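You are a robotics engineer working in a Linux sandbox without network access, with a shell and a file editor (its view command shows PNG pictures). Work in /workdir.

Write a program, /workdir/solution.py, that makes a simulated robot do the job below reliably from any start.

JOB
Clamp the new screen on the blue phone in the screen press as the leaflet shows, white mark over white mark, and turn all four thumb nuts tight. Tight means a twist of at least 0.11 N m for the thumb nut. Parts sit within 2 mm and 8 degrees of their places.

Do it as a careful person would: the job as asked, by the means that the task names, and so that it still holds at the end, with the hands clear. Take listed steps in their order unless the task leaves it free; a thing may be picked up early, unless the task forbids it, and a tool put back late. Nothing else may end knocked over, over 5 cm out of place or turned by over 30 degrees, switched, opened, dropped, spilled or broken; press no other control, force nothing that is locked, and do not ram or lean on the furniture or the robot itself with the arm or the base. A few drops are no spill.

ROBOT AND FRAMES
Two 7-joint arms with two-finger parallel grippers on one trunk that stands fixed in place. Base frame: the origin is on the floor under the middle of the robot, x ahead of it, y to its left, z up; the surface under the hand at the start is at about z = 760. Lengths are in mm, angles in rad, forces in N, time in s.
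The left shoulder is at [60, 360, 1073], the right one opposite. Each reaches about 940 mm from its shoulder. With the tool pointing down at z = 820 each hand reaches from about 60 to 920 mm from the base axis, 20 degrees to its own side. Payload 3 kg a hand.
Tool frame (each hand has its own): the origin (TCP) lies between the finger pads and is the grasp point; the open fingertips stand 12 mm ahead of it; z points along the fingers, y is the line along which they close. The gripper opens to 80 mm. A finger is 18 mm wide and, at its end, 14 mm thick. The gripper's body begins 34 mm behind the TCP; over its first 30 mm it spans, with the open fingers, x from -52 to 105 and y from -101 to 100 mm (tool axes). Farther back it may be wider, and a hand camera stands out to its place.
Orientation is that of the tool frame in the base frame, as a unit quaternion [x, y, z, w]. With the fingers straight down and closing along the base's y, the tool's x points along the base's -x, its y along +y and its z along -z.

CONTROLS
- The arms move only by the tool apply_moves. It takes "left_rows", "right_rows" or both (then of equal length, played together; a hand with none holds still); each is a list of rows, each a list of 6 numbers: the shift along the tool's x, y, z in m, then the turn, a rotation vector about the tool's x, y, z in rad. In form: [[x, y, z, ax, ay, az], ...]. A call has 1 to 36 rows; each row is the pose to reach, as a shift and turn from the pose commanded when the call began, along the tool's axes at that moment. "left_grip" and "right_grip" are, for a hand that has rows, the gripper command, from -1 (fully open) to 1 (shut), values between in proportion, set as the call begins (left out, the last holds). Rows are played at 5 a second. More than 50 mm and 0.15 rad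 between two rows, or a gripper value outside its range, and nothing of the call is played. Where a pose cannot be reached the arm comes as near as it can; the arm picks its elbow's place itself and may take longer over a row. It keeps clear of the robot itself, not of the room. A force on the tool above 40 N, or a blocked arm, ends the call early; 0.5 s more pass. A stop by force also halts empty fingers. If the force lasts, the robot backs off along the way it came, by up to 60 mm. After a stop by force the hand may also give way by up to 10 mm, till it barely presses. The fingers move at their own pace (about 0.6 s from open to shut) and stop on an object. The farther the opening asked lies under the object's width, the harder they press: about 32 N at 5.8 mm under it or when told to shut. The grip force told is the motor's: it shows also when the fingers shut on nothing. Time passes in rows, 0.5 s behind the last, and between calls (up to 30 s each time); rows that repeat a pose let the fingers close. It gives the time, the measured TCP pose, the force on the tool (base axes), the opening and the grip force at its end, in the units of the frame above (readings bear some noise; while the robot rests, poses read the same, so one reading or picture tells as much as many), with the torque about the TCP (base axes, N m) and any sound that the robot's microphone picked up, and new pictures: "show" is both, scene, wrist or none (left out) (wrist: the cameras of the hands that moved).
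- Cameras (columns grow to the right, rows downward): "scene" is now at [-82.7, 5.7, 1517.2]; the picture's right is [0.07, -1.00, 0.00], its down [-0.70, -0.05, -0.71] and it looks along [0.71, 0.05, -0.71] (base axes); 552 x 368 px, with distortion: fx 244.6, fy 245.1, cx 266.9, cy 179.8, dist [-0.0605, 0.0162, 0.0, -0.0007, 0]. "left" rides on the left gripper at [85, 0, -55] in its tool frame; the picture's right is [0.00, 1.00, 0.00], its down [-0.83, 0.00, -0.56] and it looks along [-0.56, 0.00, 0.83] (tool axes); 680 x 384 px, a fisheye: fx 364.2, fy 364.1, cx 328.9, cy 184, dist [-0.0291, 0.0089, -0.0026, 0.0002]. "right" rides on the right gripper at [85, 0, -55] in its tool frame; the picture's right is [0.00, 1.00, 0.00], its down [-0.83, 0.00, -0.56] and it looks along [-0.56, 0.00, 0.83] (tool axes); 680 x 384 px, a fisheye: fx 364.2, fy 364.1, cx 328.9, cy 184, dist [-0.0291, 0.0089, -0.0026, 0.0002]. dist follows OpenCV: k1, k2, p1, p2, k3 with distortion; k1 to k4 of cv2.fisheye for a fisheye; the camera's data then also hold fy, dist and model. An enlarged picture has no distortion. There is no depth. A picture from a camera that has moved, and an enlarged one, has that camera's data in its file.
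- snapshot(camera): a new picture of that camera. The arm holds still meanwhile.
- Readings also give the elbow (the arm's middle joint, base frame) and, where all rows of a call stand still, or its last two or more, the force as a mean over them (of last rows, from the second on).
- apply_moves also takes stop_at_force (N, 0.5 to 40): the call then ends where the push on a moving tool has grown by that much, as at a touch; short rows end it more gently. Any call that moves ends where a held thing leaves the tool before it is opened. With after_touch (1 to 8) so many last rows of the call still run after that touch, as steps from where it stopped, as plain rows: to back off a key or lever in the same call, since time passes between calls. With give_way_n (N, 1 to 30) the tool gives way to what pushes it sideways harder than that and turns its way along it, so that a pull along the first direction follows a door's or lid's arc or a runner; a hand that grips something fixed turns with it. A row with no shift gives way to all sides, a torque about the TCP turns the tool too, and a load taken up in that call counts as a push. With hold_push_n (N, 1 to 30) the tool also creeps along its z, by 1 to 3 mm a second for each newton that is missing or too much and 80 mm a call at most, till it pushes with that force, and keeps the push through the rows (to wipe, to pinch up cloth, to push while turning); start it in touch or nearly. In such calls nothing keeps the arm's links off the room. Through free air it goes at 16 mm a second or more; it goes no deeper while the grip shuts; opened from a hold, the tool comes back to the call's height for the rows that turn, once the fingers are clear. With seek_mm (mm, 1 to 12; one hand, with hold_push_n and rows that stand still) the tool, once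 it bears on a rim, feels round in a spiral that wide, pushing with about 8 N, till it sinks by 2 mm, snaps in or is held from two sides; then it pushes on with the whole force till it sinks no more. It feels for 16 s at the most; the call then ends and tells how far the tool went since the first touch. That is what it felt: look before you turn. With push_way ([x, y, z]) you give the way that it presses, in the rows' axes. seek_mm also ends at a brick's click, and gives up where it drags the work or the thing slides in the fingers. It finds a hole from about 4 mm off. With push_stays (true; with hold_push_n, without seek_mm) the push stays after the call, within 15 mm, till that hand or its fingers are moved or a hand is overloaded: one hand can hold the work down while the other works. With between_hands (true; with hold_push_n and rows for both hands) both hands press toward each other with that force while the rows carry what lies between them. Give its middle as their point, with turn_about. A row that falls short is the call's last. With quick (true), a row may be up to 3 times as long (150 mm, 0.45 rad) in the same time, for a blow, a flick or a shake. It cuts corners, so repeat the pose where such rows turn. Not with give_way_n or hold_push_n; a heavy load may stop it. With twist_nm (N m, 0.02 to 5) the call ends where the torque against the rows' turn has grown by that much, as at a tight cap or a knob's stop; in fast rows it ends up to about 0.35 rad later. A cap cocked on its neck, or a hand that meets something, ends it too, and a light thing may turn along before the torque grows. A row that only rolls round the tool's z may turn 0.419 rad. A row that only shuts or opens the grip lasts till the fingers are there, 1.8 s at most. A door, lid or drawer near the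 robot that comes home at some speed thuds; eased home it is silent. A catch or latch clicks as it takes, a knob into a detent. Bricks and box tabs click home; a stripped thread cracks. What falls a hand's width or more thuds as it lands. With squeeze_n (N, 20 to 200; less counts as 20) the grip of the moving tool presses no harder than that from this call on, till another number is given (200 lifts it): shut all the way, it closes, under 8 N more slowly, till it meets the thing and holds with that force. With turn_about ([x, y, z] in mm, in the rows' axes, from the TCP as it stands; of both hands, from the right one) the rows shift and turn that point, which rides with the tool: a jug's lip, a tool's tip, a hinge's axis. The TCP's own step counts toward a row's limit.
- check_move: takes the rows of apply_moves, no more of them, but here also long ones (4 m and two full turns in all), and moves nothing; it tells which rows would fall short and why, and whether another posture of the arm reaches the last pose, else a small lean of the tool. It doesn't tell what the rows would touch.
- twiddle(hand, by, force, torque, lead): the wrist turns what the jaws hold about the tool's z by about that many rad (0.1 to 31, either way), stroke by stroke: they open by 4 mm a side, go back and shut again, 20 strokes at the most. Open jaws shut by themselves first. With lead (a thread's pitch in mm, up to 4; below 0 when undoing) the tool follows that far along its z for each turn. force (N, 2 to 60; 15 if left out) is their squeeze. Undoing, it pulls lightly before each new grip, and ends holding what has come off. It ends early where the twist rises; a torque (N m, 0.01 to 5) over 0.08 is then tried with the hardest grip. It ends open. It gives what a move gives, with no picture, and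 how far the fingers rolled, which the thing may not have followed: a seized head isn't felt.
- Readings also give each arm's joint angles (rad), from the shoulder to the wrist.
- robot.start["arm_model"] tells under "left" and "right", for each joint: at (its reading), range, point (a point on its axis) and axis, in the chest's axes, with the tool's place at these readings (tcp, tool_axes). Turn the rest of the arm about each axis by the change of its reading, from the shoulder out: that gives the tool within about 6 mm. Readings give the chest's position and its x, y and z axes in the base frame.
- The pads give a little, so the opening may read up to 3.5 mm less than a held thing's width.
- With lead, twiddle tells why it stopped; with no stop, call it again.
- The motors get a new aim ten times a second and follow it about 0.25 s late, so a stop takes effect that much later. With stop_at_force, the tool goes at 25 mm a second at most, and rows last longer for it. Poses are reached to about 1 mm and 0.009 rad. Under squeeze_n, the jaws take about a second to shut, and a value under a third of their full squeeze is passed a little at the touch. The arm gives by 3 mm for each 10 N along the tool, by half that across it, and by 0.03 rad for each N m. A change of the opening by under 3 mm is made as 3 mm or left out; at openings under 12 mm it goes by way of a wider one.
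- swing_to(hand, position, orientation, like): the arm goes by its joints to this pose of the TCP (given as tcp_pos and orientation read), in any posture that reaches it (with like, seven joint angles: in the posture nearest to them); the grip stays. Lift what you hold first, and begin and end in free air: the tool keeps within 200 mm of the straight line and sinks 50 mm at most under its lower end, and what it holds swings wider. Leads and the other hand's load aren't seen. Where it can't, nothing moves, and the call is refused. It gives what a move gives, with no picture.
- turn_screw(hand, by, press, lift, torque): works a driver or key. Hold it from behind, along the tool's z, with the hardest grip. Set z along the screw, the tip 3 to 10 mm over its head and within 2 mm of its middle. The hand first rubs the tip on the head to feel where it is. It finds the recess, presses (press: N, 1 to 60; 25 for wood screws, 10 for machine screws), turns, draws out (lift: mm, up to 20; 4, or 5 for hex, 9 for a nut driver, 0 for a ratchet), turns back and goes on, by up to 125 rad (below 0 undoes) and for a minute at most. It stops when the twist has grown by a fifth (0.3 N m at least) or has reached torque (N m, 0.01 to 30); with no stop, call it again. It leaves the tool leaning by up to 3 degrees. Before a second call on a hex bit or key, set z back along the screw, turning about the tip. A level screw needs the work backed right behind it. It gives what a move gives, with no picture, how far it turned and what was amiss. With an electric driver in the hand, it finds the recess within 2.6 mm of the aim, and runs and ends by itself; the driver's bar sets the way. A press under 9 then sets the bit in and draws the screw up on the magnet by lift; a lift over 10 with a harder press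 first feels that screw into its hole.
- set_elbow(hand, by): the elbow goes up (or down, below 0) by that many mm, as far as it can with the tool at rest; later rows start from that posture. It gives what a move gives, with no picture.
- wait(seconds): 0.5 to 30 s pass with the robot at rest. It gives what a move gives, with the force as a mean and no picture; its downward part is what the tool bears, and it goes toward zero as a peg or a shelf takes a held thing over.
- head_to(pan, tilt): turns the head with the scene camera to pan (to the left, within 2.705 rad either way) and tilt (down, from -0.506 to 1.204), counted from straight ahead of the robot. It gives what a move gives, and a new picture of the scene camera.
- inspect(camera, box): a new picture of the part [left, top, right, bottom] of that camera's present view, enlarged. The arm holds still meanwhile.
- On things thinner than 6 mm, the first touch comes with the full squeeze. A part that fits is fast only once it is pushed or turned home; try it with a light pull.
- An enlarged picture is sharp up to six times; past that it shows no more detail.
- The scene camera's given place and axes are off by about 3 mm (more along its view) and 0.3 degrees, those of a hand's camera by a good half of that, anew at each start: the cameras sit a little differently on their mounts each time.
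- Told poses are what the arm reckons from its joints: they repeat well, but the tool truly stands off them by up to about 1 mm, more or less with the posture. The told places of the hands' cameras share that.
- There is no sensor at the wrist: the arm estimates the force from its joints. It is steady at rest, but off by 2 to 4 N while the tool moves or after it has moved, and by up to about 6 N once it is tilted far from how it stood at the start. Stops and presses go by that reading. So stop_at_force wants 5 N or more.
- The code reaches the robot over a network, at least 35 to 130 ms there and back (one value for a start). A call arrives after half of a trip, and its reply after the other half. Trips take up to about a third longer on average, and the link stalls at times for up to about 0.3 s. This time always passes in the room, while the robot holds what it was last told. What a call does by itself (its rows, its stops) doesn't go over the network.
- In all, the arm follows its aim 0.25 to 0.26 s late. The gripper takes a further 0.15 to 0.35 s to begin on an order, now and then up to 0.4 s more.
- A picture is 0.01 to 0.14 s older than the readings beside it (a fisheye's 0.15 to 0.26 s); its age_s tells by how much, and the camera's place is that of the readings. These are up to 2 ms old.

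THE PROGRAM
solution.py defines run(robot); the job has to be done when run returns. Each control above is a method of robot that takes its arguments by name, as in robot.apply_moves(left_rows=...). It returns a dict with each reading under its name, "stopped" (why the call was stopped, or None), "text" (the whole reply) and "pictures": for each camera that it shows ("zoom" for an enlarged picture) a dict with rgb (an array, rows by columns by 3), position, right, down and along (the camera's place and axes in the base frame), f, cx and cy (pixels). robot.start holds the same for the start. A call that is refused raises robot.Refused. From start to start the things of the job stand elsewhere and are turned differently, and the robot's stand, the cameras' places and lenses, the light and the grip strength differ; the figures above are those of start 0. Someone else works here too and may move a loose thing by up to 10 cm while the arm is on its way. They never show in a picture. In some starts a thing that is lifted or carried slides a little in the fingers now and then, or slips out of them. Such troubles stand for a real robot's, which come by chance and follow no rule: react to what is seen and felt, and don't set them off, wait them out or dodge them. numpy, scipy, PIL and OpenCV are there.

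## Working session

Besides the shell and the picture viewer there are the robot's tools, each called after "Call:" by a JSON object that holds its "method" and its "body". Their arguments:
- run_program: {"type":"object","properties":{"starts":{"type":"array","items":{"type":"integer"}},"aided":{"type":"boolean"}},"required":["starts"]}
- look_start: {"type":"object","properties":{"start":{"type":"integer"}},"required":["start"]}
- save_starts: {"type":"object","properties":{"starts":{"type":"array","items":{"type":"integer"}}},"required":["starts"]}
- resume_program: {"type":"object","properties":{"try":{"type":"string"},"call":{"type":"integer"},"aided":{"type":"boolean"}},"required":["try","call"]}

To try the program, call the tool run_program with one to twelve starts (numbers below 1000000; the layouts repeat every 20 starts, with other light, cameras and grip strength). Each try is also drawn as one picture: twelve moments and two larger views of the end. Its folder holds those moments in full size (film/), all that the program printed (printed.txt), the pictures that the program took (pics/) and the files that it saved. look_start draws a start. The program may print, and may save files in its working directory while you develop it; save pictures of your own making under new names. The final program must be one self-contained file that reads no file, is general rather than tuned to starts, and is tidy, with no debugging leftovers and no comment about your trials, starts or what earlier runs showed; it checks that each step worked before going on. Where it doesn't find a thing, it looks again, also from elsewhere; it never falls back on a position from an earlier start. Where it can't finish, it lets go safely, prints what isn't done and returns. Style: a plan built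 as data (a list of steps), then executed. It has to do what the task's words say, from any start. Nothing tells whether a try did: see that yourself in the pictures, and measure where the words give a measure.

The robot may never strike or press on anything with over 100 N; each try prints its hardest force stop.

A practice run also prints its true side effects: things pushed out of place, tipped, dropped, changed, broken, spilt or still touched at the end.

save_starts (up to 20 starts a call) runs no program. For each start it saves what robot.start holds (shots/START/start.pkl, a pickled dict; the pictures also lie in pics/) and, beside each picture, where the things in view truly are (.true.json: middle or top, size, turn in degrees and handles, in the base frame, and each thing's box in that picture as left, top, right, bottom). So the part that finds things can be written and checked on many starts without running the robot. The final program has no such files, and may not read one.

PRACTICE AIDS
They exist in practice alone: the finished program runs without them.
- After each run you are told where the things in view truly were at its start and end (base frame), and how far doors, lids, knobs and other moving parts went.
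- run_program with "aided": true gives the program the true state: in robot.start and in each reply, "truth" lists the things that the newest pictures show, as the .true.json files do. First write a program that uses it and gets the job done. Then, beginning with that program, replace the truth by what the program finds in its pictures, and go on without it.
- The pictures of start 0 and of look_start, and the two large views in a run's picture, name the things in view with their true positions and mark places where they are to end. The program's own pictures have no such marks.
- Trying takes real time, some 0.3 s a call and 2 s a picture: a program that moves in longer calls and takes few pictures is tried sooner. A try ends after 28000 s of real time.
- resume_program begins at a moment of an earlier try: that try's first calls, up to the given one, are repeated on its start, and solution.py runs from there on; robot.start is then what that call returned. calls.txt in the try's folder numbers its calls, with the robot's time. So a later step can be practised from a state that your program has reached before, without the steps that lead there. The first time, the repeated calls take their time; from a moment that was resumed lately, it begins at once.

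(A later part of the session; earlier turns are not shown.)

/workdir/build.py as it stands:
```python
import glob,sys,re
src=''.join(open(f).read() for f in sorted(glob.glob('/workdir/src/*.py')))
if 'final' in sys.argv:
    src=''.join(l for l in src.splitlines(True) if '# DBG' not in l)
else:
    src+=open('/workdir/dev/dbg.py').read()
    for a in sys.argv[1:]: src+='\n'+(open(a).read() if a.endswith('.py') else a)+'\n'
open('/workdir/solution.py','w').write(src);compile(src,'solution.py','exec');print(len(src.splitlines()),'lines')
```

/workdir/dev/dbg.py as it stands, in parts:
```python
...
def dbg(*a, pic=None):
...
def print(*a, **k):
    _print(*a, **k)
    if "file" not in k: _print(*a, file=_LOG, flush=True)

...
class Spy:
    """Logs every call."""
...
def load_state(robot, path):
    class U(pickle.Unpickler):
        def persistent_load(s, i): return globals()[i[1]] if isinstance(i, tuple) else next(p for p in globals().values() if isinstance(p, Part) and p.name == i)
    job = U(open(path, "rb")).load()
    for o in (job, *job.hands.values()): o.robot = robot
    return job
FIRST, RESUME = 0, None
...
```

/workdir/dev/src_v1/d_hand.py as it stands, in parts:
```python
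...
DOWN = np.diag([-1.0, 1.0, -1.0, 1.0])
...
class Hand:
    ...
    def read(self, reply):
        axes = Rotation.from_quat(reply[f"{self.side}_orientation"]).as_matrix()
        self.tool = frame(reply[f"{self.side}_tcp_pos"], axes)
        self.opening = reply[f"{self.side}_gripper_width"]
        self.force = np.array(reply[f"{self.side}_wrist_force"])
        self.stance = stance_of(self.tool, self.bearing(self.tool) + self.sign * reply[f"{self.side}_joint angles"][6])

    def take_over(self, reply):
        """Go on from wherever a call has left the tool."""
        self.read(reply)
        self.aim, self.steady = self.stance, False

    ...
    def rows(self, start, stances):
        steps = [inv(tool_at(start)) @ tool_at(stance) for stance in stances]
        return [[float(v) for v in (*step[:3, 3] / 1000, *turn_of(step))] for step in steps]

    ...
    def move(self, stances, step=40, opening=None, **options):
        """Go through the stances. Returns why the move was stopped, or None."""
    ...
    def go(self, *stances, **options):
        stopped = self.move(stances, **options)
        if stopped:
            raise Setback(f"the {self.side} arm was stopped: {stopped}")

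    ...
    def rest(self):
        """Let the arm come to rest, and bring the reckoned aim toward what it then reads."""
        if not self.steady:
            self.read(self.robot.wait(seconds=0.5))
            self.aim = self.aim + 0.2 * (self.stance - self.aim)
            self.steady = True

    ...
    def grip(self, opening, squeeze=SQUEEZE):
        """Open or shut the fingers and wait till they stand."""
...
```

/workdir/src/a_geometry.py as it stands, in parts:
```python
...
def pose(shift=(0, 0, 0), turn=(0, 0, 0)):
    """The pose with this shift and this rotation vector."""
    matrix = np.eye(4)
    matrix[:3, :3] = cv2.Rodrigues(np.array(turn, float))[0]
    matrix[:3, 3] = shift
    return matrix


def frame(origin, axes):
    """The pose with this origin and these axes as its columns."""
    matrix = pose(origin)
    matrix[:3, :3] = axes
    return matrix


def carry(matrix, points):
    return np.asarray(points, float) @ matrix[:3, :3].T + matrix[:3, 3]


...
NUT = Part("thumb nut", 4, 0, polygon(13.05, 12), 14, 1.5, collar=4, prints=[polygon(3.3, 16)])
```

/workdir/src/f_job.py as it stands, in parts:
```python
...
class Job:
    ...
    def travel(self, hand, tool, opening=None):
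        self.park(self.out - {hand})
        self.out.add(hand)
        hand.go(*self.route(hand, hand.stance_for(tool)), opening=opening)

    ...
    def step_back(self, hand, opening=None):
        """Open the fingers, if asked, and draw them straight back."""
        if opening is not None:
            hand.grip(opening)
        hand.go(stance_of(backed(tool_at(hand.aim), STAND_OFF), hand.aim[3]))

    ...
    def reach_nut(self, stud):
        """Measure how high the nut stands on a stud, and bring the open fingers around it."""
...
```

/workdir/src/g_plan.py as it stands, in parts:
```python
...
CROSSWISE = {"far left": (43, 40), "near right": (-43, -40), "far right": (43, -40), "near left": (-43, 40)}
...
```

```bash
cd /workdir && tail -5 runs/026_start42/calls.txt | cut -c1-200; tail -3 runs/026_start39/calls.txt | cut -c1-200; sed -n '540,566p' runs/026_start39/replies.txt | cut -c1-330; grep calibrate runs/026_start39/log.txt
```

```text
585 1490.1 s apply_moves
586 1491.2 s wait
587 1504.1 s twiddle
588 1505.0 s apply_moves
589 1508.3 s apply_moves
767 1892.1 s twiddle
768 1893.1 s apply_moves
769 1896.2 s apply_moves
540 wait {'seconds': 0.5} 1146.7 
541 twiddle {'hand': 'left', 'by': 6.283185307179586, 'force': 15, 'torque': 0.145, 'lead': 1.0} 1167.0 [709.7  -0.3 844.9] [0.5 2.  0.3] 37.5 [ 0.05  1.02  0.67  1.29 -0.65  1.06 -3.13] fingers rolled: 6.283 | strokes: 3
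542 apply_moves {'left_rows': (2, array([ -0.,   0., -50.,   0.,  -0.,  -0.]))} 1168.1 [709.4  -0.7 895.4] [ 0.   3.  -1.3] 37.5 [ 0.04  0.94  0.7   1.29 -0.62  1.13 -3.14] 
543 apply_moves {'left_rows': (21, array([-107.15,    4.91,   -3.1 ,   -0.  ,   -0.  ,   -2.86])), 'left_grip': 0.12249999999999994} 1172.9 [631.6  72.8 898.9] [ 1.   1.  -0.4] 34.5 [ 0.21  0.5   0.27  1.86 -0.17  0.81 -0.5 ] 
544 apply_moves {'left_rows': (2, array([ 9.68, -3.25, -0.33,  0.  , -0.  , -0.27])), 'left_grip': 0.12249999999999994} 1173.9 [624.2  79.3 898.9] [ 1.1  1.3 -0.7] 34.5 [ 0.25  0.47  0.23  1.91 -0.14  0.78 -0.25] 
545 wait {'seconds': 0.5} 1175.0 
546 inspect {'camera': 'left', 'box': [164, 54, 531, 373]} None 
547 apply_moves {'left_rows': (1, array([-0.34, -0.21, 32.67, -0.  ,  0.  , -0.  ]))} 1176.1 [623.5  78.8 866.7] [-0.6  1.5  0.4] 34.5 [ 0.26  0.52  0.21  1.91 -0.16  0.72 -0.24] 
548 apply_moves {'left_rows': (7, array([ 0.,  0., 20.,  0.,  0.,  0.])), 'stop_at_force': 6} 1178.2 [624.2  79.5 846.1] [-0.4  2.1 -0.6] 34.5 [ 0.26  0.56  0.21  1.91 -0.17  0.69 -0.23] 
549 apply_moves {'left_rows': (2, array([0., 0., 0., 0., 0., 0.])), 'squeeze_n': 200, 'left_grip': 0.12249999999999994} 1179.2 [624.3  79.5 846.3] [-0.5  2.1 -0.5] 34.5 [ 0.26  0.56  0.21  1.91 -0.17  0.69 -0.23] 
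550 wait {'seconds': 0.5} 1180.3 
551 twiddle {'hand': 'left', 'by': 6.283185307179586, 'force': 15, 'torque': 0.145, 'lead': 1.0} 1201.9 [623.7  79.8 846.2] [-0.2  1.7 -0.2] 39.8 [-0.03  0.63  0.52  1.89 -0.44  0.74 -1.76] fingers rolled: 2.321 | strokes: 3 | stopped: the twist at the wrist rose to the torque asked for
552 apply_moves {'left_rows': (2, array([ -0.,  -0., -50.,  -0.,   0.,  -0.]))} 1202.9 [622.9  79.8 895.8] [ 0.3  1.7 -1. ] 39.8 [-0.06  0.54  0.57  1.89 -0.38  0.83 -1.8 ] 
553 apply_moves {'left_rows': (13, array([68.31, 52.11, -1.57, -0.01, -0.  , -1.7 ])), 'left_grip': 0.12249999999999994} 1206.2 [709.1  78.3 897.8] [-0.8  2.8 -0.3] 34.7 [ 0.23  0.69  0.22  1.53 -0.17  0.94 -0.29] 
554 wait {'seconds': 0.5} 1207.3 
555 inspect {'camera': 'left', 'box': [47, 0, 445, 328]} None 
556 apply_moves {'left_rows': (1, array([ 1.22,  0.7 , 31.8 ,  0.  , -0.  , -0.  ]))} 1208.5 [709.6  79.8 865.8] [0.6 1.4 0. ] 34.7 [ 0.24  0.74  0.21  1.53 -0.19  0.89 -0.29] 
557 apply_moves {'left_rows': (7, array([ 0.,  0., 20.,  0.,  0., -0.])), 'stop_at_force': 6} 1210.5 [709.6  80.2 846.1] [0.3 1.7 0.5] 34.7 [ 0.24  0.77  0.21  1.53 -0.19  0.86 -0.29] 
558 apply_moves {'left_rows': (2, array([ 0.,  0.,  0.,  0.,  0., -0.])), 'squeeze_n': 200, 'left_grip': 0.12249999999999994} 1211.5 [709.5  80.2 846.1] [0.2 1.7 0.4] 34.7 [ 0.24  0.77  0.21  1.53 -0.19  0.86 -0.29] 
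559 wait {'seconds': 0.5} 1212.7 
560 twiddle {'hand': 'left', 'by': 6.283185307179586, 'force': 15, 'torque': 0.145, 'lead': 1.0} 1225.3 [709.3  80.1 846.1] [ 0.2  1.5 -0.2] 38.6 [ 0.21  0.78  0.25  1.53 -0.23  0.86 -0.48] fingers rolled: 0.192 | strokes: 2 | stopped: the twist at the wrist rose to the torque asked for
561 apply_moves {'left_rows': (2, array([  0.,   0., -50.,   0.,   0.,  -0.]))} 1226.3 [709.   80.  895.9] [ 1.5  3.1 -1.9] 38.6 [ 0.2   0.69  0.26  1.54 -0.21  0.94 -0.49] 
562 apply_moves {'left_rows': (3, array([ -22.27, -115.2 ,   -0.95,    0.  ,    0.  ,   -0.21])), 'left_grip': 0.12249999999999994} 1227.7 [622.7  -0.3 897. ] [-0.4  2.1 -1. ] 34.7 [ 0.34  0.58  0.26  1.73 -0.18  0.85 -0.12] 
563 wait {'seconds': 0.5} 1228.8 
564 inspect {'camera': 'left', 'box': [235, 0, 646, 336]} None 
565 apply_moves {'left_rows': (1, array([-1.12, -0.  , 32.13, -0.  ,  0.  ,  0.  ]))} 1229.9 [623.3  -1.2 866. ] [-0.2  1.  -0.1] 34.7 [ 0.35  0.63  0.25  1.73 -0.2   0.8  -0.11] 
566 apply_moves {'left_rows': (7, array([ 0.,  0., 20.,  0.,  0., -0.])), 'stop_at_force': 6} 1231.9 [624.3  -0.4 845.2] [-0.4  2.2 -0.9] 34.7 [ 0.36  0.67  0.24  1.73 -0.21  0.77 -0.1 ] 
== 1 calibrate the right camera call 9 clock 5.9 
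calibrate right 0.84 [0.45 0.3  0.64] [-2.33 -3.47  0.75] [667.68  38.51 766.  ] h -0.3 t 0.1 
== 2 calibrate the left camera call 18 clock 30.2 
calibrate left 0.88 [ 3.58  1.96 -5.2 ] [-1.33 -3.82  0.23] [666.76  39.26 766.  ] h -0.3 t 0.1 
```

```bash
cd /workdir && python3 dev/pv.py 026_start39 117 125 133 121 cols=2 sc=.9; cat dev/pv.py
```

```text
# usage: pv.py rundir n n n ... [cols=4] [sc=.7]
exec(open('/workdir/dev/lib.py').read())
SHAPES={p.name:p for p in(BED_PAD,PHONE,SCREEN,CUSHION,PLATE,BAR,WASHER,NUT)};SHAPES['press']=PRESS
def load(d,n):
    D=pickle.load(open(f'{d}/v{int(n):03d}.pk','rb'))
    v=View(cv2.imdecode(D['jpg'],1),D['camera'],D['focal'],D['centre'],[Box(p,-h,h) for p,h in D['blockers']])
    return v,[(SHAPES[s],p) for s,p in D['items']]
if __name__=='__main__':
    o=dict(a.split('=') for a in sys.argv[1:] if '=' in a);ims=[];d=None
    for a in sys.argv[1:]:
        if '=' in a: continue
        if not a.isdigit(): d='runs/'+a;continue
        v,it=load(d,a);im=drawfit(v,it,1,float(o.get('gam',.8)));cv2.putText(im,d[5:]+' #'+a,(5,25),0,.8,(255,255,0),2);ims.append(im)
    sheet(ims,int(o.get('cols',4)),sc=float(o.get('sc',.7)))
```

View /workdir/pics/a.png

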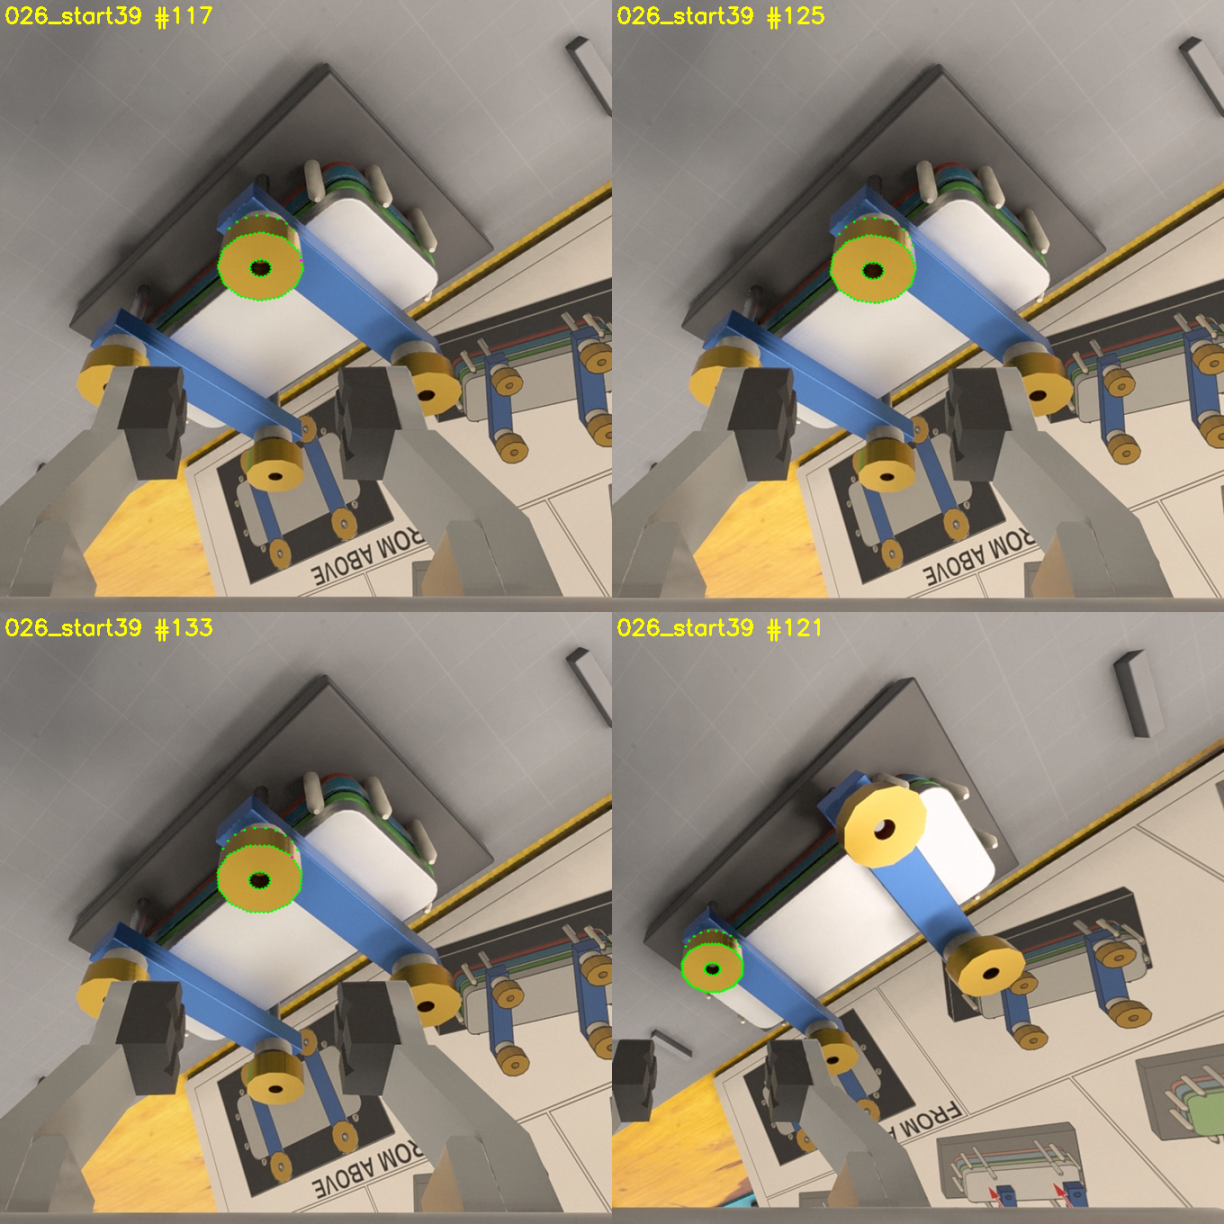

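```bash
cd /workdir && cat > dev/x_twist.py <<'EOF'
def twist_probe(job, stud, side, steps=14, d=0.015):
    robot = job.robot
    job.handiest = lambda place: job.hands[side]
    hand = job.reach_nut(stud)
    def mom():
        r = robot.wait(seconds=0.5); hand.read(r)
        return r[f"{side}_moment"][2]
    m0 = mom()
    hand.grip(0, squeeze=200)
    r = robot.wait(seconds=0.5)
    dbg("probe", side, stud, "open", m0, "shut", mom(), hand.force, hand.opening, r[f"{side}_grasp_force"])
    y0 = hand.stance[3]; out = []
    for k in range(steps):
        hand.go(hand.aim - (0, 0, 0, d, 0, 0))
        m = mom(); out.append(f"{hand.stance[3] - y0:.3f}:{m}")
    dbg("   ", *out)
    hand.grip(36, squeeze=200)
    dbg("   released", mom(), hand.force)
    job.step_back(hand)

def run(robot):
    robot = Spy(robot)
    job = load_state(robot, f"/workdir/runs/{RESUME}/state26.pk")
    for h in job.hands.values(): h.take_over(robot.start)
    job.out = set()
    for n in job.scene.laid:
        if n.part is NUT: n.place[2, 3] = 60
    for stud in CROSSWISE.values():
        twist_probe(job, stud, SIDE)
    for stud in CROSSWISE.values():
        job.step_back(job.reach_nut(stud))
EOF
python3 build.py dev/x_twist.py "RESUME,SIDE='026_start39','left'"
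```

```text
1593 lines
```

Call:
{"method": "resume_program", "body": {"try": "026_start39", "call": 769, "aided": true}}

```text
start 39: the program ran to its end; ended at 2118 s after 208 calls; force stops 0; side effects: none; picture: runs/027_start39/film.png
truly, at the start (base frame, mm): bed pad middle [691.0, 235.0, 775.0], turned -90.0 degrees; screenless phone middle [605.0, 235.0, 771.0], turned -90.0 degrees; new screen middle [519.0, 235.0, 775.0], turned -90.0 degrees; cushion pad middle [691.0, -155.0, 775.0], turned -90.0 degrees; press plate middle [605.0, -155.0, 770.0], turned -90.0 degrees; clamp bar middle [649.0, 353.0, 771.0], turned -89.0 degrees; clamp bar middle [689.0, -302.0, 770.0], turned 8.0 degrees; thick washer middle [537.0, -82.0, 769.0], turned 155.0 degrees; thick washer middle [467.0, 266.0, 768.0], turned 89.0 degrees; thick washer middle [503.0, 106.0, 769.0], turned 107.0 degrees; thick washer middle [458.0, -111.0, 763.0], turned -168.0 degrees; thumb nut middle [473.0, -70.0, 773.0], turned -149.0 degrees; thumb nut middle [538.0, -182.0, 773.0], turned 10.0 degrees; thumb nut middle [519.0, -282.0, 773.0], turned 52.0 degrees; thumb nut middle [564.0, 4.0, 773.0], turned 71.0 degrees; job board middle [605.0, 40.0, 766.0], turned -90.0 degrees
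truly, at the end (base frame, mm): bed pad middle [667.0, 41.0, 784.0], turned -90.0 degrees; screenless phone middle [667.0, 41.0, 790.0], turned -90.0 degrees; new screen middle [667.0, 42.0, 796.0], turned -90.0 degrees; cushion pad middle [667.0, 41.0, 800.0], turned -90.0 degrees; press plate middle [667.0, 40.0, 806.0], turned -90.0 degrees; clamp bar middle [666.0, 80.0, 816.0], turned -90.0 degrees; clamp bar middle [666.0, 0.0, 815.0], turned 90.0 degrees; thick washer middle [625.0, 81.0, 824.0], turned 151.0 degrees; thick washer middle [712.0, 81.0, 823.0], turned -31.0 degrees; thick washer middle [624.0, 1.0, 823.0], turned 109.0 degrees; thick washer middle [709.0, 0.0, 822.0], turned -167.0 degrees; thumb nut middle [710.0, 81.0, 833.0], turned -16.0 degrees; thumb nut middle [624.0, 81.0, 834.0], turned -10.0 degrees; thumb nut middle [710.0, 1.0, 832.0], turned -24.0 degrees; thumb nut middle [624.0, 1.0, 833.0], turned -167.0 degrees; screen press middle [667.0, 41.0, 801.0], turned -90.0 degrees
truly, parts that move: picture frame strut turns from -88 (shut) to 0 (open) degrees: 0 at the start, 0 to 0 on the way, 0 at the end
```

```bash
cd /workdir; d=$(ls -d runs/* | tail -1); echo $d; grep -v "  press" $d/log.txt
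```

```text
runs/027_start39
nut (43, 40) 1.0 [42.96 39.87 60.3 ] [ 0.1  0.2 16.5] 4.5 #2
probe left (43, 40) open 0.16 shut 0.25 [ 3.3  0.9 -0.1] 24.4 41.1 
    -0.013:0.29 -0.029:0.32 -0.039:0.26 -0.055:0.19 -0.068:0.18 -0.081:0.19 -0.103:0.23 -0.115:0.3 -0.130:0.33 -0.143:0.34 -0.157:0.22 -0.175:0.23 -0.187:0.2 -0.202:0.23 
   released 0.01 [-0.1  0.5 -0.4] 
nut (-43, -40) 0.99 [-43.3  -40.11  59.74] [ 0.  -0.4 23.9] 4.5 #4
probe left (-43, -40) open 0.02 shut 0.08 [-0.7 -0.3  0.5] 24.6 41.2 
    -0.009:0.1 -0.026:0.06 -0.044:0.05 -0.057:0.02 -0.074:0.02 -0.090:0.05 -0.103:0.04 -0.117:0.17 -0.134:0.15 -0.150:0.13 -0.162:0.1 -0.177:0.1 -0.196:-0.01 -0.209:-0.01 
   released 0.02 [ 0.   1.  -0.7] 
nut (43, -40) 1.0 [ 43.04 -39.88  59.47] [-0.4 -0.4 -1.1] 4.5 #6
probe left (43, -40) open 0.07 shut 0.09 [0.1 1.1 0. ] 23.9 41.5 
    -0.011:0.07 -0.026:0.14 -0.039:0.18 -0.056:0.13 -0.072:0.15 -0.085:0.08 -0.100:0.05 -0.116:0.0 -0.130:-0.04 -0.143:0.01 -0.164:-0.03 -0.173:0.02 -0.189:0.08 -0.207:0.14 
   released 0.12 [-0.6  1.3  0.2] 
nut (-43, 40) 0.99 [-43.24  40.06  60.84] [-0.1 -0.4  0.7] 4.5 #8
probe left (-43, 40) open -0.04 shut 0.01 [0.2 1.4 0.2] 25.1 40.7 
    -0.015:0.05 -0.028:-0.09 -0.046:-0.01 -0.058:-0.04 -0.070:0.15 -0.088:-0.14 -0.103:0.18 -0.116:0.12 -0.139:0.02 -0.145:0.13 -0.163:-0.05 -0.182:-0.1 -0.191:0.15 -0.207:0.07 
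   released 0.06 [-0.3  0.6 -0.8] 
nut (43, 40) 1.0 [42.96 39.85 60.32] [ 0.1  0.2 14.2] 4.5 #10
nut (-43, -40) 0.98 [-43.19 -40.07  59.8 ] [ 0.  -0.2  1.8] 4.5 #12
nut (43, -40) 1.0 [ 43.02 -39.87  59.52] [-0.3 -0.4  4.8] 4.5 #14
nut (-43, 40) 1.0 [-43.25  40.1   60.84] [-0.1 -0.4 20. ] 4.5 #16
```

```bash
cd /workdir && cat > dev/x_noise.py <<'EOF'
def run(robot):
    robot = Spy(robot)
    job = load_state(robot, f"/workdir/runs/{RESUME}/state26.pk")
    for h in job.hands.values(): h.take_over(robot.start)
    job.out = set()
    for side in ("left", "right"):
        hand = job.hands[side]
        above = frame(carry(job.scene.press, (-43, 40, 150)), pose(turn=-0.8 * Z)[:3, :3]) @ DOWN
        job.travel(hand, above, opening=35)
        def mom(s=0.5):
            r = robot.wait(seconds=s); hand.read(r)
            return r[f"{side}_moment"][2]
        dbg(side, "rest", [mom() for _ in range(6)], [mom(2) for _ in range(3)])
        base = hand.aim.copy()
        for rep in range(2):
            out = []
            for k in range(12):
                hand.go(hand.aim - (0, 0, 0, 0.015, 0, 0))
                out.append(mom())
            dbg("  roll", out)
            hand.go(base)
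        for t in (0.03, 0.06, 0.1):
            s = hand.move([base - (0, 0, 0, 0.6, 0, 0)], twist_nm=t)
            dbg("  twist_nm", t, s, hand.stance[3] - base[3])
            hand.go(base)
    dbg(robot.wait(seconds=0.5)["text"])
EOF
python3 build.py dev/x_noise.py "RESUME,SIDE='026_start39','left'"; cat > dev/nuts.py <<'EOF'
import re,glob,sys
n=lambda s:[float(x) for x in re.findall(r'-?\d+\.\d*',s)]
for f in sorted(glob.glob(f'runs/{sys.argv[1]}*/log.txt')):
    L=open(f).read().split('\n');on=False;rows={};k=None
    side=re.findall(r"twiddle \{'hand': '(\w+)'",open(f.replace('log','replies')).read())
    for l in L:
        if l.startswith('=='): on='tighten' in l
        if not on: continue
        if l.startswith('nut '): k=l[4:l.index(')')+1];v=n(l[l.index(')'):]);rows.setdefault(k,[]).append(f'{v[3]:.1f}')
        if l.startswith('twiddle'): w=l.split();rows[k].append(f'<{float(w[2])/6.283:.2f}/{w[3]}{"" if w[4]=="None" else "T"}>')
    print(f[5:16],set(side))
    for k,r in rows.items(): print('  ',k.ljust(11),*r)
EOF
python3 dev/nuts.py 026
```

```text
1588 lines
026_start32 {'left'}
   (43, 40)    61.6 <1.00/3> 60.7 <0.49/3T> 60.2 <0.01/2T>
   (-43, -40)  61.2 <0.84/4T> 60.5 <0.03/2T> 60.5 <0.01/2T>
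   (43, -40)   61.6 <1.00/3> 60.6 <0.71/4T> 59.9 <0.09/2T>
   (-43, 40)   61.5 <1.00/3> 60.6 <0.01/2T> 60.6 <0.01/2T>
026_start39 {'left'}
   (43, 40)    61.4 <0.54/4T> 60.9 <0.03/2T> 60.9 <0.53/6T> 60.5 <0.17/3T> 60.3 <0.00/2T> 60.4 <0.01/2T> 60.2 <0.00/2T>
   (-43, -40)  61.0 <1.00/3> 60.0 <0.39/3T> 60.0 <0.87/6T> 60.0 <0.51/3T> 59.9 <0.39/3T> 59.7 <0.20/2T> 59.6 <0.13/2T>
   (43, -40)   61.2 <1.00/3> 60.4 <0.85/4T> 59.8 <0.34/3T> 59.3 <0.14/2T> 59.5 <0.27/3T> 59.5 <0.16/2T> 59.6 <0.16/2T>
   (-43, 40)   61.3 <0.37/3T> 61.0 <0.03/2T> 61.9 <0.81/4T> 61.0 <0.57/6T> 60.7 <0.04/2T> 60.7 <0.01/2T> 60.8 <0.01/2T>
026_start40 {'left'}
   (43, 40)    61.6 <1.00/3> 60.6 <0.51/4T> 60.1 <0.06/2T>
   (-43, -40)  61.1 <1.00/3> 60.2 <0.56/4T> 59.6 <0.06/2T>
   (43, -40)   61.3 <1.00/3> 60.3 <0.40/3T> 59.9 <0.01/2T>
   (-43, 40)   61.5 <1.00/3> 60.5 <0.85/6T> 59.4 <0.01/2T>
026_start41 {'left'}
   (43, 40)    61.8 <1.00/3> 60.7 <0.44/3T> 60.2 <0.01/2T>
   (-43, -40)  61.1 <1.00/5> 60.0 <0.42/3T> 59.7 <0.00/2T>
   (43, -40)   61.4 <1.00/3> 60.5 <0.45/3T> 60.0 <0.00/2T>
   (-43, 40)   61.3 <1.00/3> 60.3 <0.89/6T> 59.2 <0.01/2T>
026_start42 {'right'}
   (43, 40)    61.3 <1.00/4> 60.2 <0.43/4T> 59.9 <0.03/2T>
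   (-43, -40)  61.2 <1.00/4> 60.3 <0.46/4T> 59.8 <0.14/2T>
   (43, -40)   61.2 <1.00/4> 60.2 <1.00/4> 59.1 <0.12/2T>
   (-43, 40)   61.4 <1.00/4> 60.5 <0.58/4T> 60.0 <0.01/2T>
026_start43 {'left'}
   (43, 40)    61.5 <0.44/3T> 61.2 <0.01/2T> 61.2 <0.17/2T>
   (-43, -40)  61.1 <1.00/3> 60.2 <0.41/3T> 59.7 <0.11/2T>
   (43, -40)   61.1 <1.00/3> 60.2 <0.31/3T> 59.8 <0.18/3T>
   (-43, 40)   61.6 <0.48/3T> 61.0 <0.06/2T> 61.0 <0.16/2T>
026_start44 {'left'}
   (43, 40)    61.7 <1.00/3> 60.2 <0.41/3T> 60.2 <0.11/2T>
   (-43, -40)  61.1 <1.00/3> 60.2 <0.46/3T> 59.6 <0.06/2T>
   (43, -40)   61.2 <1.00/3> 60.2 <1.00/3> 59.3 <0.05/2T>
   (-43, 40)   61.5 <1.00/3> 60.5 <0.33/3T> 60.0 <0.06/2T>
026_start45 {'left'}
   (43, 40)    61.5 <1.00/4> 60.6 <0.43/4T> 60.3 <0.01/2T> 60.2 <0.00/2T> 60.4 <0.00/2T>
   (-43, -40)  61.2 <0.33/3T> 61.1 <0.18/2T> 60.9 <0.03/2T> 60.9 <0.22/2T> 60.7 <0.01/2T>
   (43, -40)   61.4 <1.00/4> 60.5 <0.14/2T> 60.4 <0.46/4T> 60.0 <0.11/2T> 60.1 <0.08/2T>
   (-43, 40)   61.1 <0.59/4T> 60.6 <0.01/2T> 60.5 <0.01/2T> 60.5 <0.01/2T> 60.5 <0.01/2T>
026_start46 {'left'}
   (43, 40)    61.5 <0.95/4T> 60.6 <0.01/2T> 60.6 <0.01/2T>
   (-43, -40)  61.2 <1.00/5> 60.1 <0.12/2T> 60.0 <0.01/2T>
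   (43, -40)   61.1 <1.00/3> 60.2 <0.56/4T> 59.6 <0.06/2T>
   (-43, 40)   61.5 <0.53/3T> 61.0 <0.01/2T> 61.0 <0.03/2T>
026_start47 {'left'}
   (43, 40)    61.6 <0.71/4T> 61.1 <0.01/2T> 61.0 <0.01/2T>
   (-43, -40)  60.9 <1.00/3> 59.9 <0.46/3T> 59.5 <0.01/2T>
   (43, -40)   61.4 <1.00/3> 60.6 <0.48/3T> 60.2 <0.00/2T>
   (-43, 40)   61.0 <0.32/4T> 60.7 <1.00/5> 60.0 <0.01/2T>
026_start48 {'left'}
   (43, 40)    61.9 <0.29/3T> 61.4 <0.07/2T> 61.4 <0.04/2T>
   (-43, -40)  60.9 <1.00/4> 59.9 <0.39/3T> 59.5 <0.05/2T>
   (43, -40)   61.6 <1.00/4> 60.5 <0.56/4T> 60.0 <0.06/2T>
   (-43, 40)   61.1 <0.39/3T> 60.8 <0.03/2T> 60.7 <0.03/2T>
026_start49 {'right'}
   (43, 40)    61.2 <1.00/3> 60.2 <0.01/2T> 60.2 <0.17/2T>
   (-43, -40)  61.1 <0.79/7T> 60.2 <0.06/2T> 60.4 <0.06/2T>
   (43, -40)   61.4 <1.00/4> 60.2 <0.59/4T> 59.6 <0.03/2T>
   (-43, 40)   61.5 <0.57/6T> 60.8 <0.01/2T> 60.8 <0.01/2T>
```

Call:
{"method": "resume_program", "body": {"try": "026_start39", "call": 769}}

```text
start 39: the program ran to its end; ended at 2051 s after 134 calls; force stops 0; side effects: none; picture: runs/028_start39/film.png
truly, at the start (base frame, mm): bed pad middle [691.0, 235.0, 775.0], turned -90.0 degrees; screenless phone middle [605.0, 235.0, 771.0], turned -90.0 degrees; new screen middle [519.0, 235.0, 775.0], turned -90.0 degrees; cushion pad middle [691.0, -155.0, 775.0], turned -90.0 degrees; press plate middle [605.0, -155.0, 770.0], turned -90.0 degrees; clamp bar middle [649.0, 353.0, 771.0], turned -89.0 degrees; clamp bar middle [689.0, -302.0, 770.0], turned 8.0 degrees; thick washer middle [537.0, -82.0, 769.0], turned 155.0 degrees; thick washer middle [467.0, 266.0, 768.0], turned 89.0 degrees; thick washer middle [503.0, 106.0, 769.0], turned 107.0 degrees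; thick washer middle [458.0, -111.0, 763.0], turned -168.0 degrees; thumb nut middle [473.0, -70.0, 773.0], turned -149.0 degrees; thumb nut middle [538.0, -182.0, 773.0], turned 10.0 degrees; thumb nut middle [519.0, -282.0, 773.0], turned 52.0 degrees; thumb nut middle [564.0, 4.0, 773.0], turned 71.0 degrees; job board middle [605.0, 40.0, 766.0], turned -90.0 degrees
truly, at the end (base frame, mm): bed pad middle [666.0, 40.0, 784.0], turned -90.0 degrees; screenless phone middle [666.0, 41.0, 790.0], turned -90.0 degrees; cushion pad middle [666.0, 41.0, 800.0], turned -90.0 degrees; press plate middle [666.0, 40.0, 806.0], turned -90.0 degrees; clamp bar middle [666.0, 80.0, 815.0], turned -90.0 degrees; clamp bar middle [666.0, 0.0, 815.0], turned 90.0 degrees; thick washer middle [624.0, 80.0, 824.0], turned 152.0 degrees; thick washer middle [711.0, 80.0, 823.0], turned -30.0 degrees; thick washer middle [624.0, 0.0, 823.0], turned 109.0 degrees; thick washer middle [709.0, 0.0, 822.0], turned -167.0 degrees; thumb nut middle [709.0, 80.0, 833.0], turned -14.0 degrees; thumb nut middle [623.0, 80.0, 834.0], turned -16.0 degrees; thumb nut middle [709.0, 0.0, 832.0], turned -45.0 degrees; thumb nut middle [623.0, 0.0, 833.0], turned 127.0 degrees; screen press middle [666.0, 40.0, 801.0], turned -90.0 degrees; job board middle [605.0, 40.0, 766.0], turned -90.0 degrees
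truly, parts that move: picture frame strut turns from -88 (shut) to 0 (open) degrees: 0 at the start, 0 to 0 on the way, 0 at the end
```

```bash
cd /workdir; d=$(ls -d runs/* | tail -1); echo $d; grep -v "  press" $d/log.txt
```

```text
runs/028_start39
left rest [-0.06, -0.07, -0.06, -0.06, -0.06, -0.07] [-0.07, -0.07, -0.07] 
  roll [-0.09, -0.05, 0.03, 0.0, -0.1, -0.08, -0.08, -0.11, -0.08, -0.07, 0.0, -0.04] 
  roll [-0.09, 0.06, 0.1, 0.04, 0.04, 0.0, -0.05, 0.02, -0.04, 0.01, 0.01, -0.07] 
  twist_nm 0.03 stopped in row 2 (left hand): the torque grew by the amount asked; the commanded pose is now the measured one -0.005581898079296099 
  twist_nm 0.06 stopped in row 3 (left hand): the torque grew by the amount asked; the commanded pose is now the measured one -0.1693283842629869 
  twist_nm 0.1 stopped in row 4 (left hand): the torque grew by the amount asked; the commanded pose is now the measured one -0.27946725864378363 
right rest [-0.02, -0.02, -0.02, -0.02, -0.03, -0.03] [-0.04, -0.03, -0.03] 
  roll [-0.11, -0.18, -0.15, -0.23, -0.24, -0.28, -0.38, -0.33, -0.27, -0.14, -0.15, -0.23] 
  roll [-0.34, -0.28, -0.21, -0.32, -0.41, -0.18, -0.16, -0.13, -0.16, -0.12, -0.04, -0.12] 
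  twist_nm 0.03 stopped in row 3 (right hand): the torque grew by the amount asked; the commanded pose is now the measured one -0.17650228893038022 
  twist_nm 0.06 None -0.6022821143701154 
  twist_nm 0.1 stopped in row 4 (right hand): the torque grew by the amount asked; the commanded pose is now the measured one -0.31444351957621963 
clock: 2051.0
left_tcp_pos: [381.0, 440.4, 1050.0]
left_orientation: [0.004, 1.0, 0.0, -0.002]
left_wrist_force: [0.6, 1.8, 0.1]
left_mean force: [0.59, 1.75, 0.12]
left_moment: [-0.36, 0.09, -0.02]
left_gripper_width: 34.7
left_grasp_force: 0.1
left_joint angles: [-0.18, -0.674, -0.063, 2.749, -0.045, 1.068, -0.215]
left_elbow: [-71.1, 341.0, 1371.0]
right_tcp_pos: [623.5, 79.4, 916.0]
right_orientation: [0.392, 0.92, -0.001, 0.002]
right_wrist_force: [-0.9, 0.4, -0.6]
right_mean force: [-1.04, 0.36, -0.6]
right_moment: [-0.15, -0.21, -0.17]
right_gripper_width: 33.8
right_grasp_force: 0.0
right_joint angles: [-1.888, -0.86, 2.337, 1.456, 0.653, 1.107, 1.134]
right_elbow: [203.0, -116.0, 1236.0]
chest position: [0.3, -0.1, 1073.1]
chest axes: [[1.0, 0.0, 0.0], [0.0, 1.0, 0.0], [0.0, 0.0, 1.0]]
head pan, tilt: [0.002, 0.901] 
```

```bash
cd /workdir && cat > dev/x_lib.py <<'EOF'
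def nuts_true(job, tag):
    r = job.robot.snapshot(camera="scene")
    T = [t for t in r.get("truth", []) if "nut" in t["name"]]
    out = []
    for stud in CROSSWISE.values():
        at = carry(job.scene.press, (*stud, 0))[:2]
        t = [t for t in T if norm(np.subtract(t["centre"][:2], at)) < 15]
        out.append(f'{t[0]["centre"][2] - 773:.1f}/{t[0]["yaw"]:.0f}' if t else "-")
    p = [t for t in r.get("truth", []) if t["name"].endswith("screen press")]
    dbg(tag.ljust(34), *[o.ljust(11) for o in out], p and (p[0]["centre"], p[0]["yaw"]), r.get("clock"))
def begin(robot):
    robot = Spy(robot)
    job = load_state(robot, f"/workdir/runs/{RESUME}/state26.pk")
    for h in job.hands.values(): h.take_over(robot.start)
    job.out = set()
    for n in job.scene.laid:
        if n.part is NUT: n.place[2, 3] = 60
    return robot, job
EOF
cat > dev/x_track.py <<'EOF'
def run(robot):
    robot, job = begin(robot)
    side = "left"
    job.handiest = lambda place: job.hands[side]
    nuts_true(job, "start")
    dbg([t for t in robot._truth if "nut" in t["name"]][0])
    robot.wait(seconds=10)
    nuts_true(job, "10 s")
    for stud in [(-43, -40), (43, -40)]:
        hand = job.reach_nut(stud)
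        nuts_true(job, f"reached {stud}")
        hand.grip(0, squeeze=200)
        nuts_true(job, "shut")
        for k in range(3):
            hand.go(hand.aim - (0, 0, 0, 0.2, 0, 0)); hand.rest()
            nuts_true(job, "rolled 11.5")
        hand.grip(36, squeeze=200)
        nuts_true(job, "open")
        robot.wait(seconds=3)
        nuts_true(job, "3 s")
        for t in (0.145, 0.145):
            r = robot.twiddle(hand=side, by=3, force=15, torque=t, lead=1); hand.take_over(r)
            nuts_true(job, f"tw {t} {np.degrees(r['fingers rolled']):.0f} {r['strokes']} {bool(r['stopped'])}")
        job.step_back(hand)
        nuts_true(job, "back")
EOF
python3 build.py dev/x_lib.py dev/x_track.py "RESUME='026_start39'"
```

```text
1607 lines
```

Call:
{"method": "resume_program", "body": {"try": "026_start39", "call": 769, "aided": true}}

```text
start 39: the program ran to its end; ended at 2019 s after 65 calls; force stops 0; side effects: none; picture: runs/029_start39/film.png
truly, at the start (base frame, mm): bed pad middle [691.0, 235.0, 775.0], turned -90.0 degrees; screenless phone middle [605.0, 235.0, 771.0], turned -90.0 degrees; new screen middle [519.0, 235.0, 775.0], turned -90.0 degrees; cushion pad middle [691.0, -155.0, 775.0], turned -90.0 degrees; press plate middle [605.0, -155.0, 770.0], turned -90.0 degrees; clamp bar middle [649.0, 353.0, 771.0], turned -89.0 degrees; clamp bar middle [689.0, -302.0, 770.0], turned 8.0 degrees; thick washer middle [537.0, -82.0, 769.0], turned 155.0 degrees; thick washer middle [467.0, 266.0, 768.0], turned 89.0 degrees; thick washer middle [503.0, 106.0, 769.0], turned 107.0 degrees; thick washer middle [458.0, -111.0, 763.0], turned -168.0 degrees; thumb nut middle [473.0, -70.0, 773.0], turned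 -149.0 degrees; thumb nut middle [538.0, -182.0, 773.0], turned 10.0 degrees; thumb nut middle [519.0, -282.0, 773.0], turned 52.0 degrees; thumb nut middle [564.0, 4.0, 773.0], turned 71.0 degrees; job board middle [605.0, 40.0, 766.0], turned -90.0 degrees
truly, at the end (base frame, mm): bed pad middle [666.0, 40.0, 784.0], turned -90.0 degrees; screenless phone middle [666.0, 41.0, 790.0], turned -90.0 degrees; new screen middle [666.0, 42.0, 795.0], turned -90.0 degrees; cushion pad middle [666.0, 41.0, 800.0], turned -90.0 degrees; press plate middle [666.0, 40.0, 806.0], turned -90.0 degrees; clamp bar middle [665.0, 80.0, 816.0], turned -90.0 degrees; clamp bar middle [666.0, -1.0, 815.0], turned 90.0 degrees; thick washer middle [624.0, 80.0, 824.0], turned 152.0 degrees; thick washer middle [711.0, 80.0, 823.0], turned -31.0 degrees; thick washer middle [624.0, 0.0, 823.0], turned 109.0 degrees; thick washer middle [709.0, -1.0, 822.0], turned -167.0 degrees; thumb nut middle [709.0, 80.0, 833.0], turned -25.0 degrees; thumb nut middle [623.0, 80.0, 834.0], turned 34.0 degrees; thumb nut middle [709.0, 0.0, 832.0], turned -67.0 degrees; thumb nut middle [623.0, 0.0, 833.0], turned 101.0 degrees; screen press middle [666.0, 40.0, 801.0], turned -90.0 degrees
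truly, parts that move: picture frame strut turns from -88 (shut) to 0 (open) degrees: 0 at the start, 0 to 0 on the way, 0 at the end
```

```bash
cd /workdir; d=$(ls -d runs/* | tail -1); echo $d; grep -v "  press" $d/log.txt
```

```text
runs/029_start39
start                              60.0/-14    60.0/127    59.0/-45    61.0/-16    [] None 
{'name': 'thumb nut', 'centre': [709.0, 80.0, 833.0], 'size': [26.0, 26.0, 14.0], 'yaw': -14.0, 'tilt': 0, 'foot_top_z': [826.0, 840.0]} 
10 s                               60.0/-14    60.0/127    59.0/-45    61.0/-16    [] None 
nut (-43, -40) 0.99 [-43.23 -40.06  59.71] [ 0.  -0.3  7.8] 4.5 #2
reached (-43, -40)                 60.0/-14    60.0/127    59.0/-45    61.0/-16    ([666.0, 40.0, 801.0], -90.0) None 
shut                               60.0/-16    60.0/127    59.0/-42    61.0/-16    ([666.0, 40.0, 801.0], -90.0) None 
rolled 11.5                        60.0/-16    60.0/115    59.0/-39    61.0/-15    ([666.0, 40.0, 801.0], -90.0) None 
rolled 11.5                        60.0/-16    60.0/104    59.0/-39    61.0/-14    ([666.0, 40.0, 801.0], -90.0) None 
rolled 11.5                        60.0/-17    60.0/92     59.0/-38    61.0/-9     ([666.0, 40.0, 801.0], -90.0) None 
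open                               60.0/-15    60.0/95     59.0/-36    61.0/-8     ([666.0, 40.0, 801.0], -90.0) None 
3 s                                60.0/-15    60.0/95     59.0/-36    61.0/-8     ([666.0, 40.0, 801.0], -90.0) None 
tw 0.145 78 3 True                 60.0/-22    60.0/45     59.0/-20    61.0/7      ([666.0, 40.0, 801.0], -90.0) None 
tw 0.145 2 2 True                  60.0/-21    60.0/46     59.0/-10    61.0/11     ([666.0, 40.0, 801.0], -90.0) None 
back                               60.0/-21    60.0/48     59.0/-8     61.0/12     ([666.0, 40.0, 801.0], -90.0) None 
nut (43, -40) 0.98 [ 43.03 -39.85  59.52] [-0.4 -0.3 21.5] 4.5 #4
reached (43, -40)                  60.0/-21    60.0/48     59.0/-8     61.0/12     ([666.0, 40.0, 801.0], -90.0) None 
shut                               60.0/-20    60.0/49     59.0/-8     61.0/13     ([666.0, 40.0, 801.0], -90.0) None 
rolled 11.5                        60.0/-21    60.0/51     59.0/-20    61.0/14     ([666.0, 40.0, 801.0], -90.0) None 
rolled 11.5                        60.0/-22    60.0/52     59.0/-31    61.0/15     ([666.0, 40.0, 801.0], -90.0) None 
rolled 11.5                        60.0/-21    60.0/54     59.0/-43    61.0/16     ([666.0, 40.0, 801.0], -90.0) None 
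open                               60.0/-21    60.0/55     59.0/-42    61.0/16     ([666.0, 40.0, 801.0], -90.0) None 
3 s                                60.0/-21    60.0/55     59.0/-42    61.0/16     ([666.0, 40.0, 801.0], -90.0) None 
tw 0.145 50 2 True                 60.0/-27    60.0/66     59.0/-69    61.0/22     ([666.0, 40.0, 801.0], -90.0) None 
tw 0.145 0 2 True                  60.0/-25    60.0/101    59.0/-67    61.0/34     ([666.0, 40.0, 801.0], -90.0) None 
back                               60.0/-25    60.0/101    59.0/-67    61.0/34     ([666.0, 40.0, 801.0], -90.0) None 
```

```bash
cd /workdir && cat > dev/x_curve.py <<'EOF'
def stroke(job, hand, angle):
    robot, side = job.robot, hand.side
    def mom():
        r = robot.wait(seconds=0.5); hand.read(r)
        return r[f"{side}_moment"][2]
    base = hand.aim.copy()
    m0 = mom()
    hand.move([hand.aim] * 3, opening=0, squeeze_n=200)
    m1 = mom()
    hand.go(base - (0, 0, 0, angle, 0, 0))
    m2 = mom(); f = hand.force.copy(); w = hand.opening; m2b = mom()
    hand.move([hand.aim] * 3, opening=36)
    m3 = mom()
    tag = f"{m1 - m0:+.2f} {m2 - m3:.2f} {m2b - m3:.2f} F{norm((f - hand.force)[:2]):.1f} {(f - hand.force)[2]:.1f} w{w}"
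    hand.go(base)
    return tag

def run(robot):
    robot, job = begin(robot)
    side = "left"
    job.handiest = lambda place: job.hands[side]
    nuts_true(job, "start")
    for rnd in range(4):
        for stud in CROSSWISE.values():
            hand = job.reach_nut(stud)
            for k in range(2):
                nuts_true(job, stroke(job, hand, np.pi / 4))
            job.step_back(hand)
EOF
python3 build.py dev/x_lib.py dev/x_curve.py "RESUME='026_start39'"
```

```text
1610 lines
```

Call:
{"method": "resume_program", "body": {"try": "026_start39", "call": 769, "aided": true}}

```text
start 39: the program ran to its end; ended at 2446 s after 449 calls; force stops 0; side effects: none; picture: runs/030_start39/film.png
truly, at the start (base frame, mm): bed pad middle [691.0, 235.0, 775.0], turned -90.0 degrees; screenless phone middle [605.0, 235.0, 771.0], turned -90.0 degrees; new screen middle [519.0, 235.0, 775.0], turned -90.0 degrees; cushion pad middle [691.0, -155.0, 775.0], turned -90.0 degrees; press plate middle [605.0, -155.0, 770.0], turned -90.0 degrees; clamp bar middle [649.0, 353.0, 771.0], turned -89.0 degrees; clamp bar middle [689.0, -302.0, 770.0], turned 8.0 degrees; thick washer middle [537.0, -82.0, 769.0], turned 155.0 degrees; thick washer middle [467.0, 266.0, 768.0], turned 89.0 degrees; thick washer middle [503.0, 106.0, 769.0], turned 107.0 degrees; thick washer middle [458.0, -111.0, 763.0], turned -168.0 degrees; thumb nut middle [473.0, -70.0, 773.0], turned -149.0 degrees; thumb nut middle [538.0, -182.0, 773.0], turned 10.0 degrees; thumb nut middle [519.0, -282.0, 773.0], turned 52.0 degrees; thumb nut middle [564.0, 4.0, 773.0], turned 71.0 degrees; job board middle [605.0, 40.0, 766.0], turned -90.0 degrees
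truly, at the end (base frame, mm): bed pad middle [667.0, 41.0, 784.0], turned -91.0 degrees; screenless phone middle [668.0, 42.0, 790.0], turned -91.0 degrees; new screen middle [668.0, 43.0, 795.0], turned -91.0 degrees; cushion pad middle [668.0, 42.0, 799.0], turned -91.0 degrees; press plate middle [668.0, 41.0, 806.0], turned -90.0 degrees; clamp bar middle [667.0, 81.0, 815.0], turned -91.0 degrees; clamp bar middle [667.0, 1.0, 814.0], turned 89.0 degrees; thick washer middle [626.0, 82.0, 823.0], turned 151.0 degrees; thick washer middle [713.0, 81.0, 823.0], turned -32.0 degrees; thick washer middle [625.0, 1.0, 823.0], turned 108.0 degrees; thick washer middle [710.0, 0.0, 822.0], turned -167.0 degrees; thumb nut middle [711.0, 81.0, 833.0], turned -150.0 degrees; thumb nut middle [625.0, 82.0, 833.0], turned 24.0 degrees; thumb nut middle [710.0, 1.0, 832.0], turned -69.0 degrees; thumb nut middle [624.0, 2.0, 833.0], turned 43.0 degrees; screen press middle [668.0, 41.0, 801.0], turned -91.0 degrees
truly, parts that move: picture frame strut turns from -88 (shut) to 0 (open) degrees: 0 at the start, 0 to 0 on the way, 0 at the end
```

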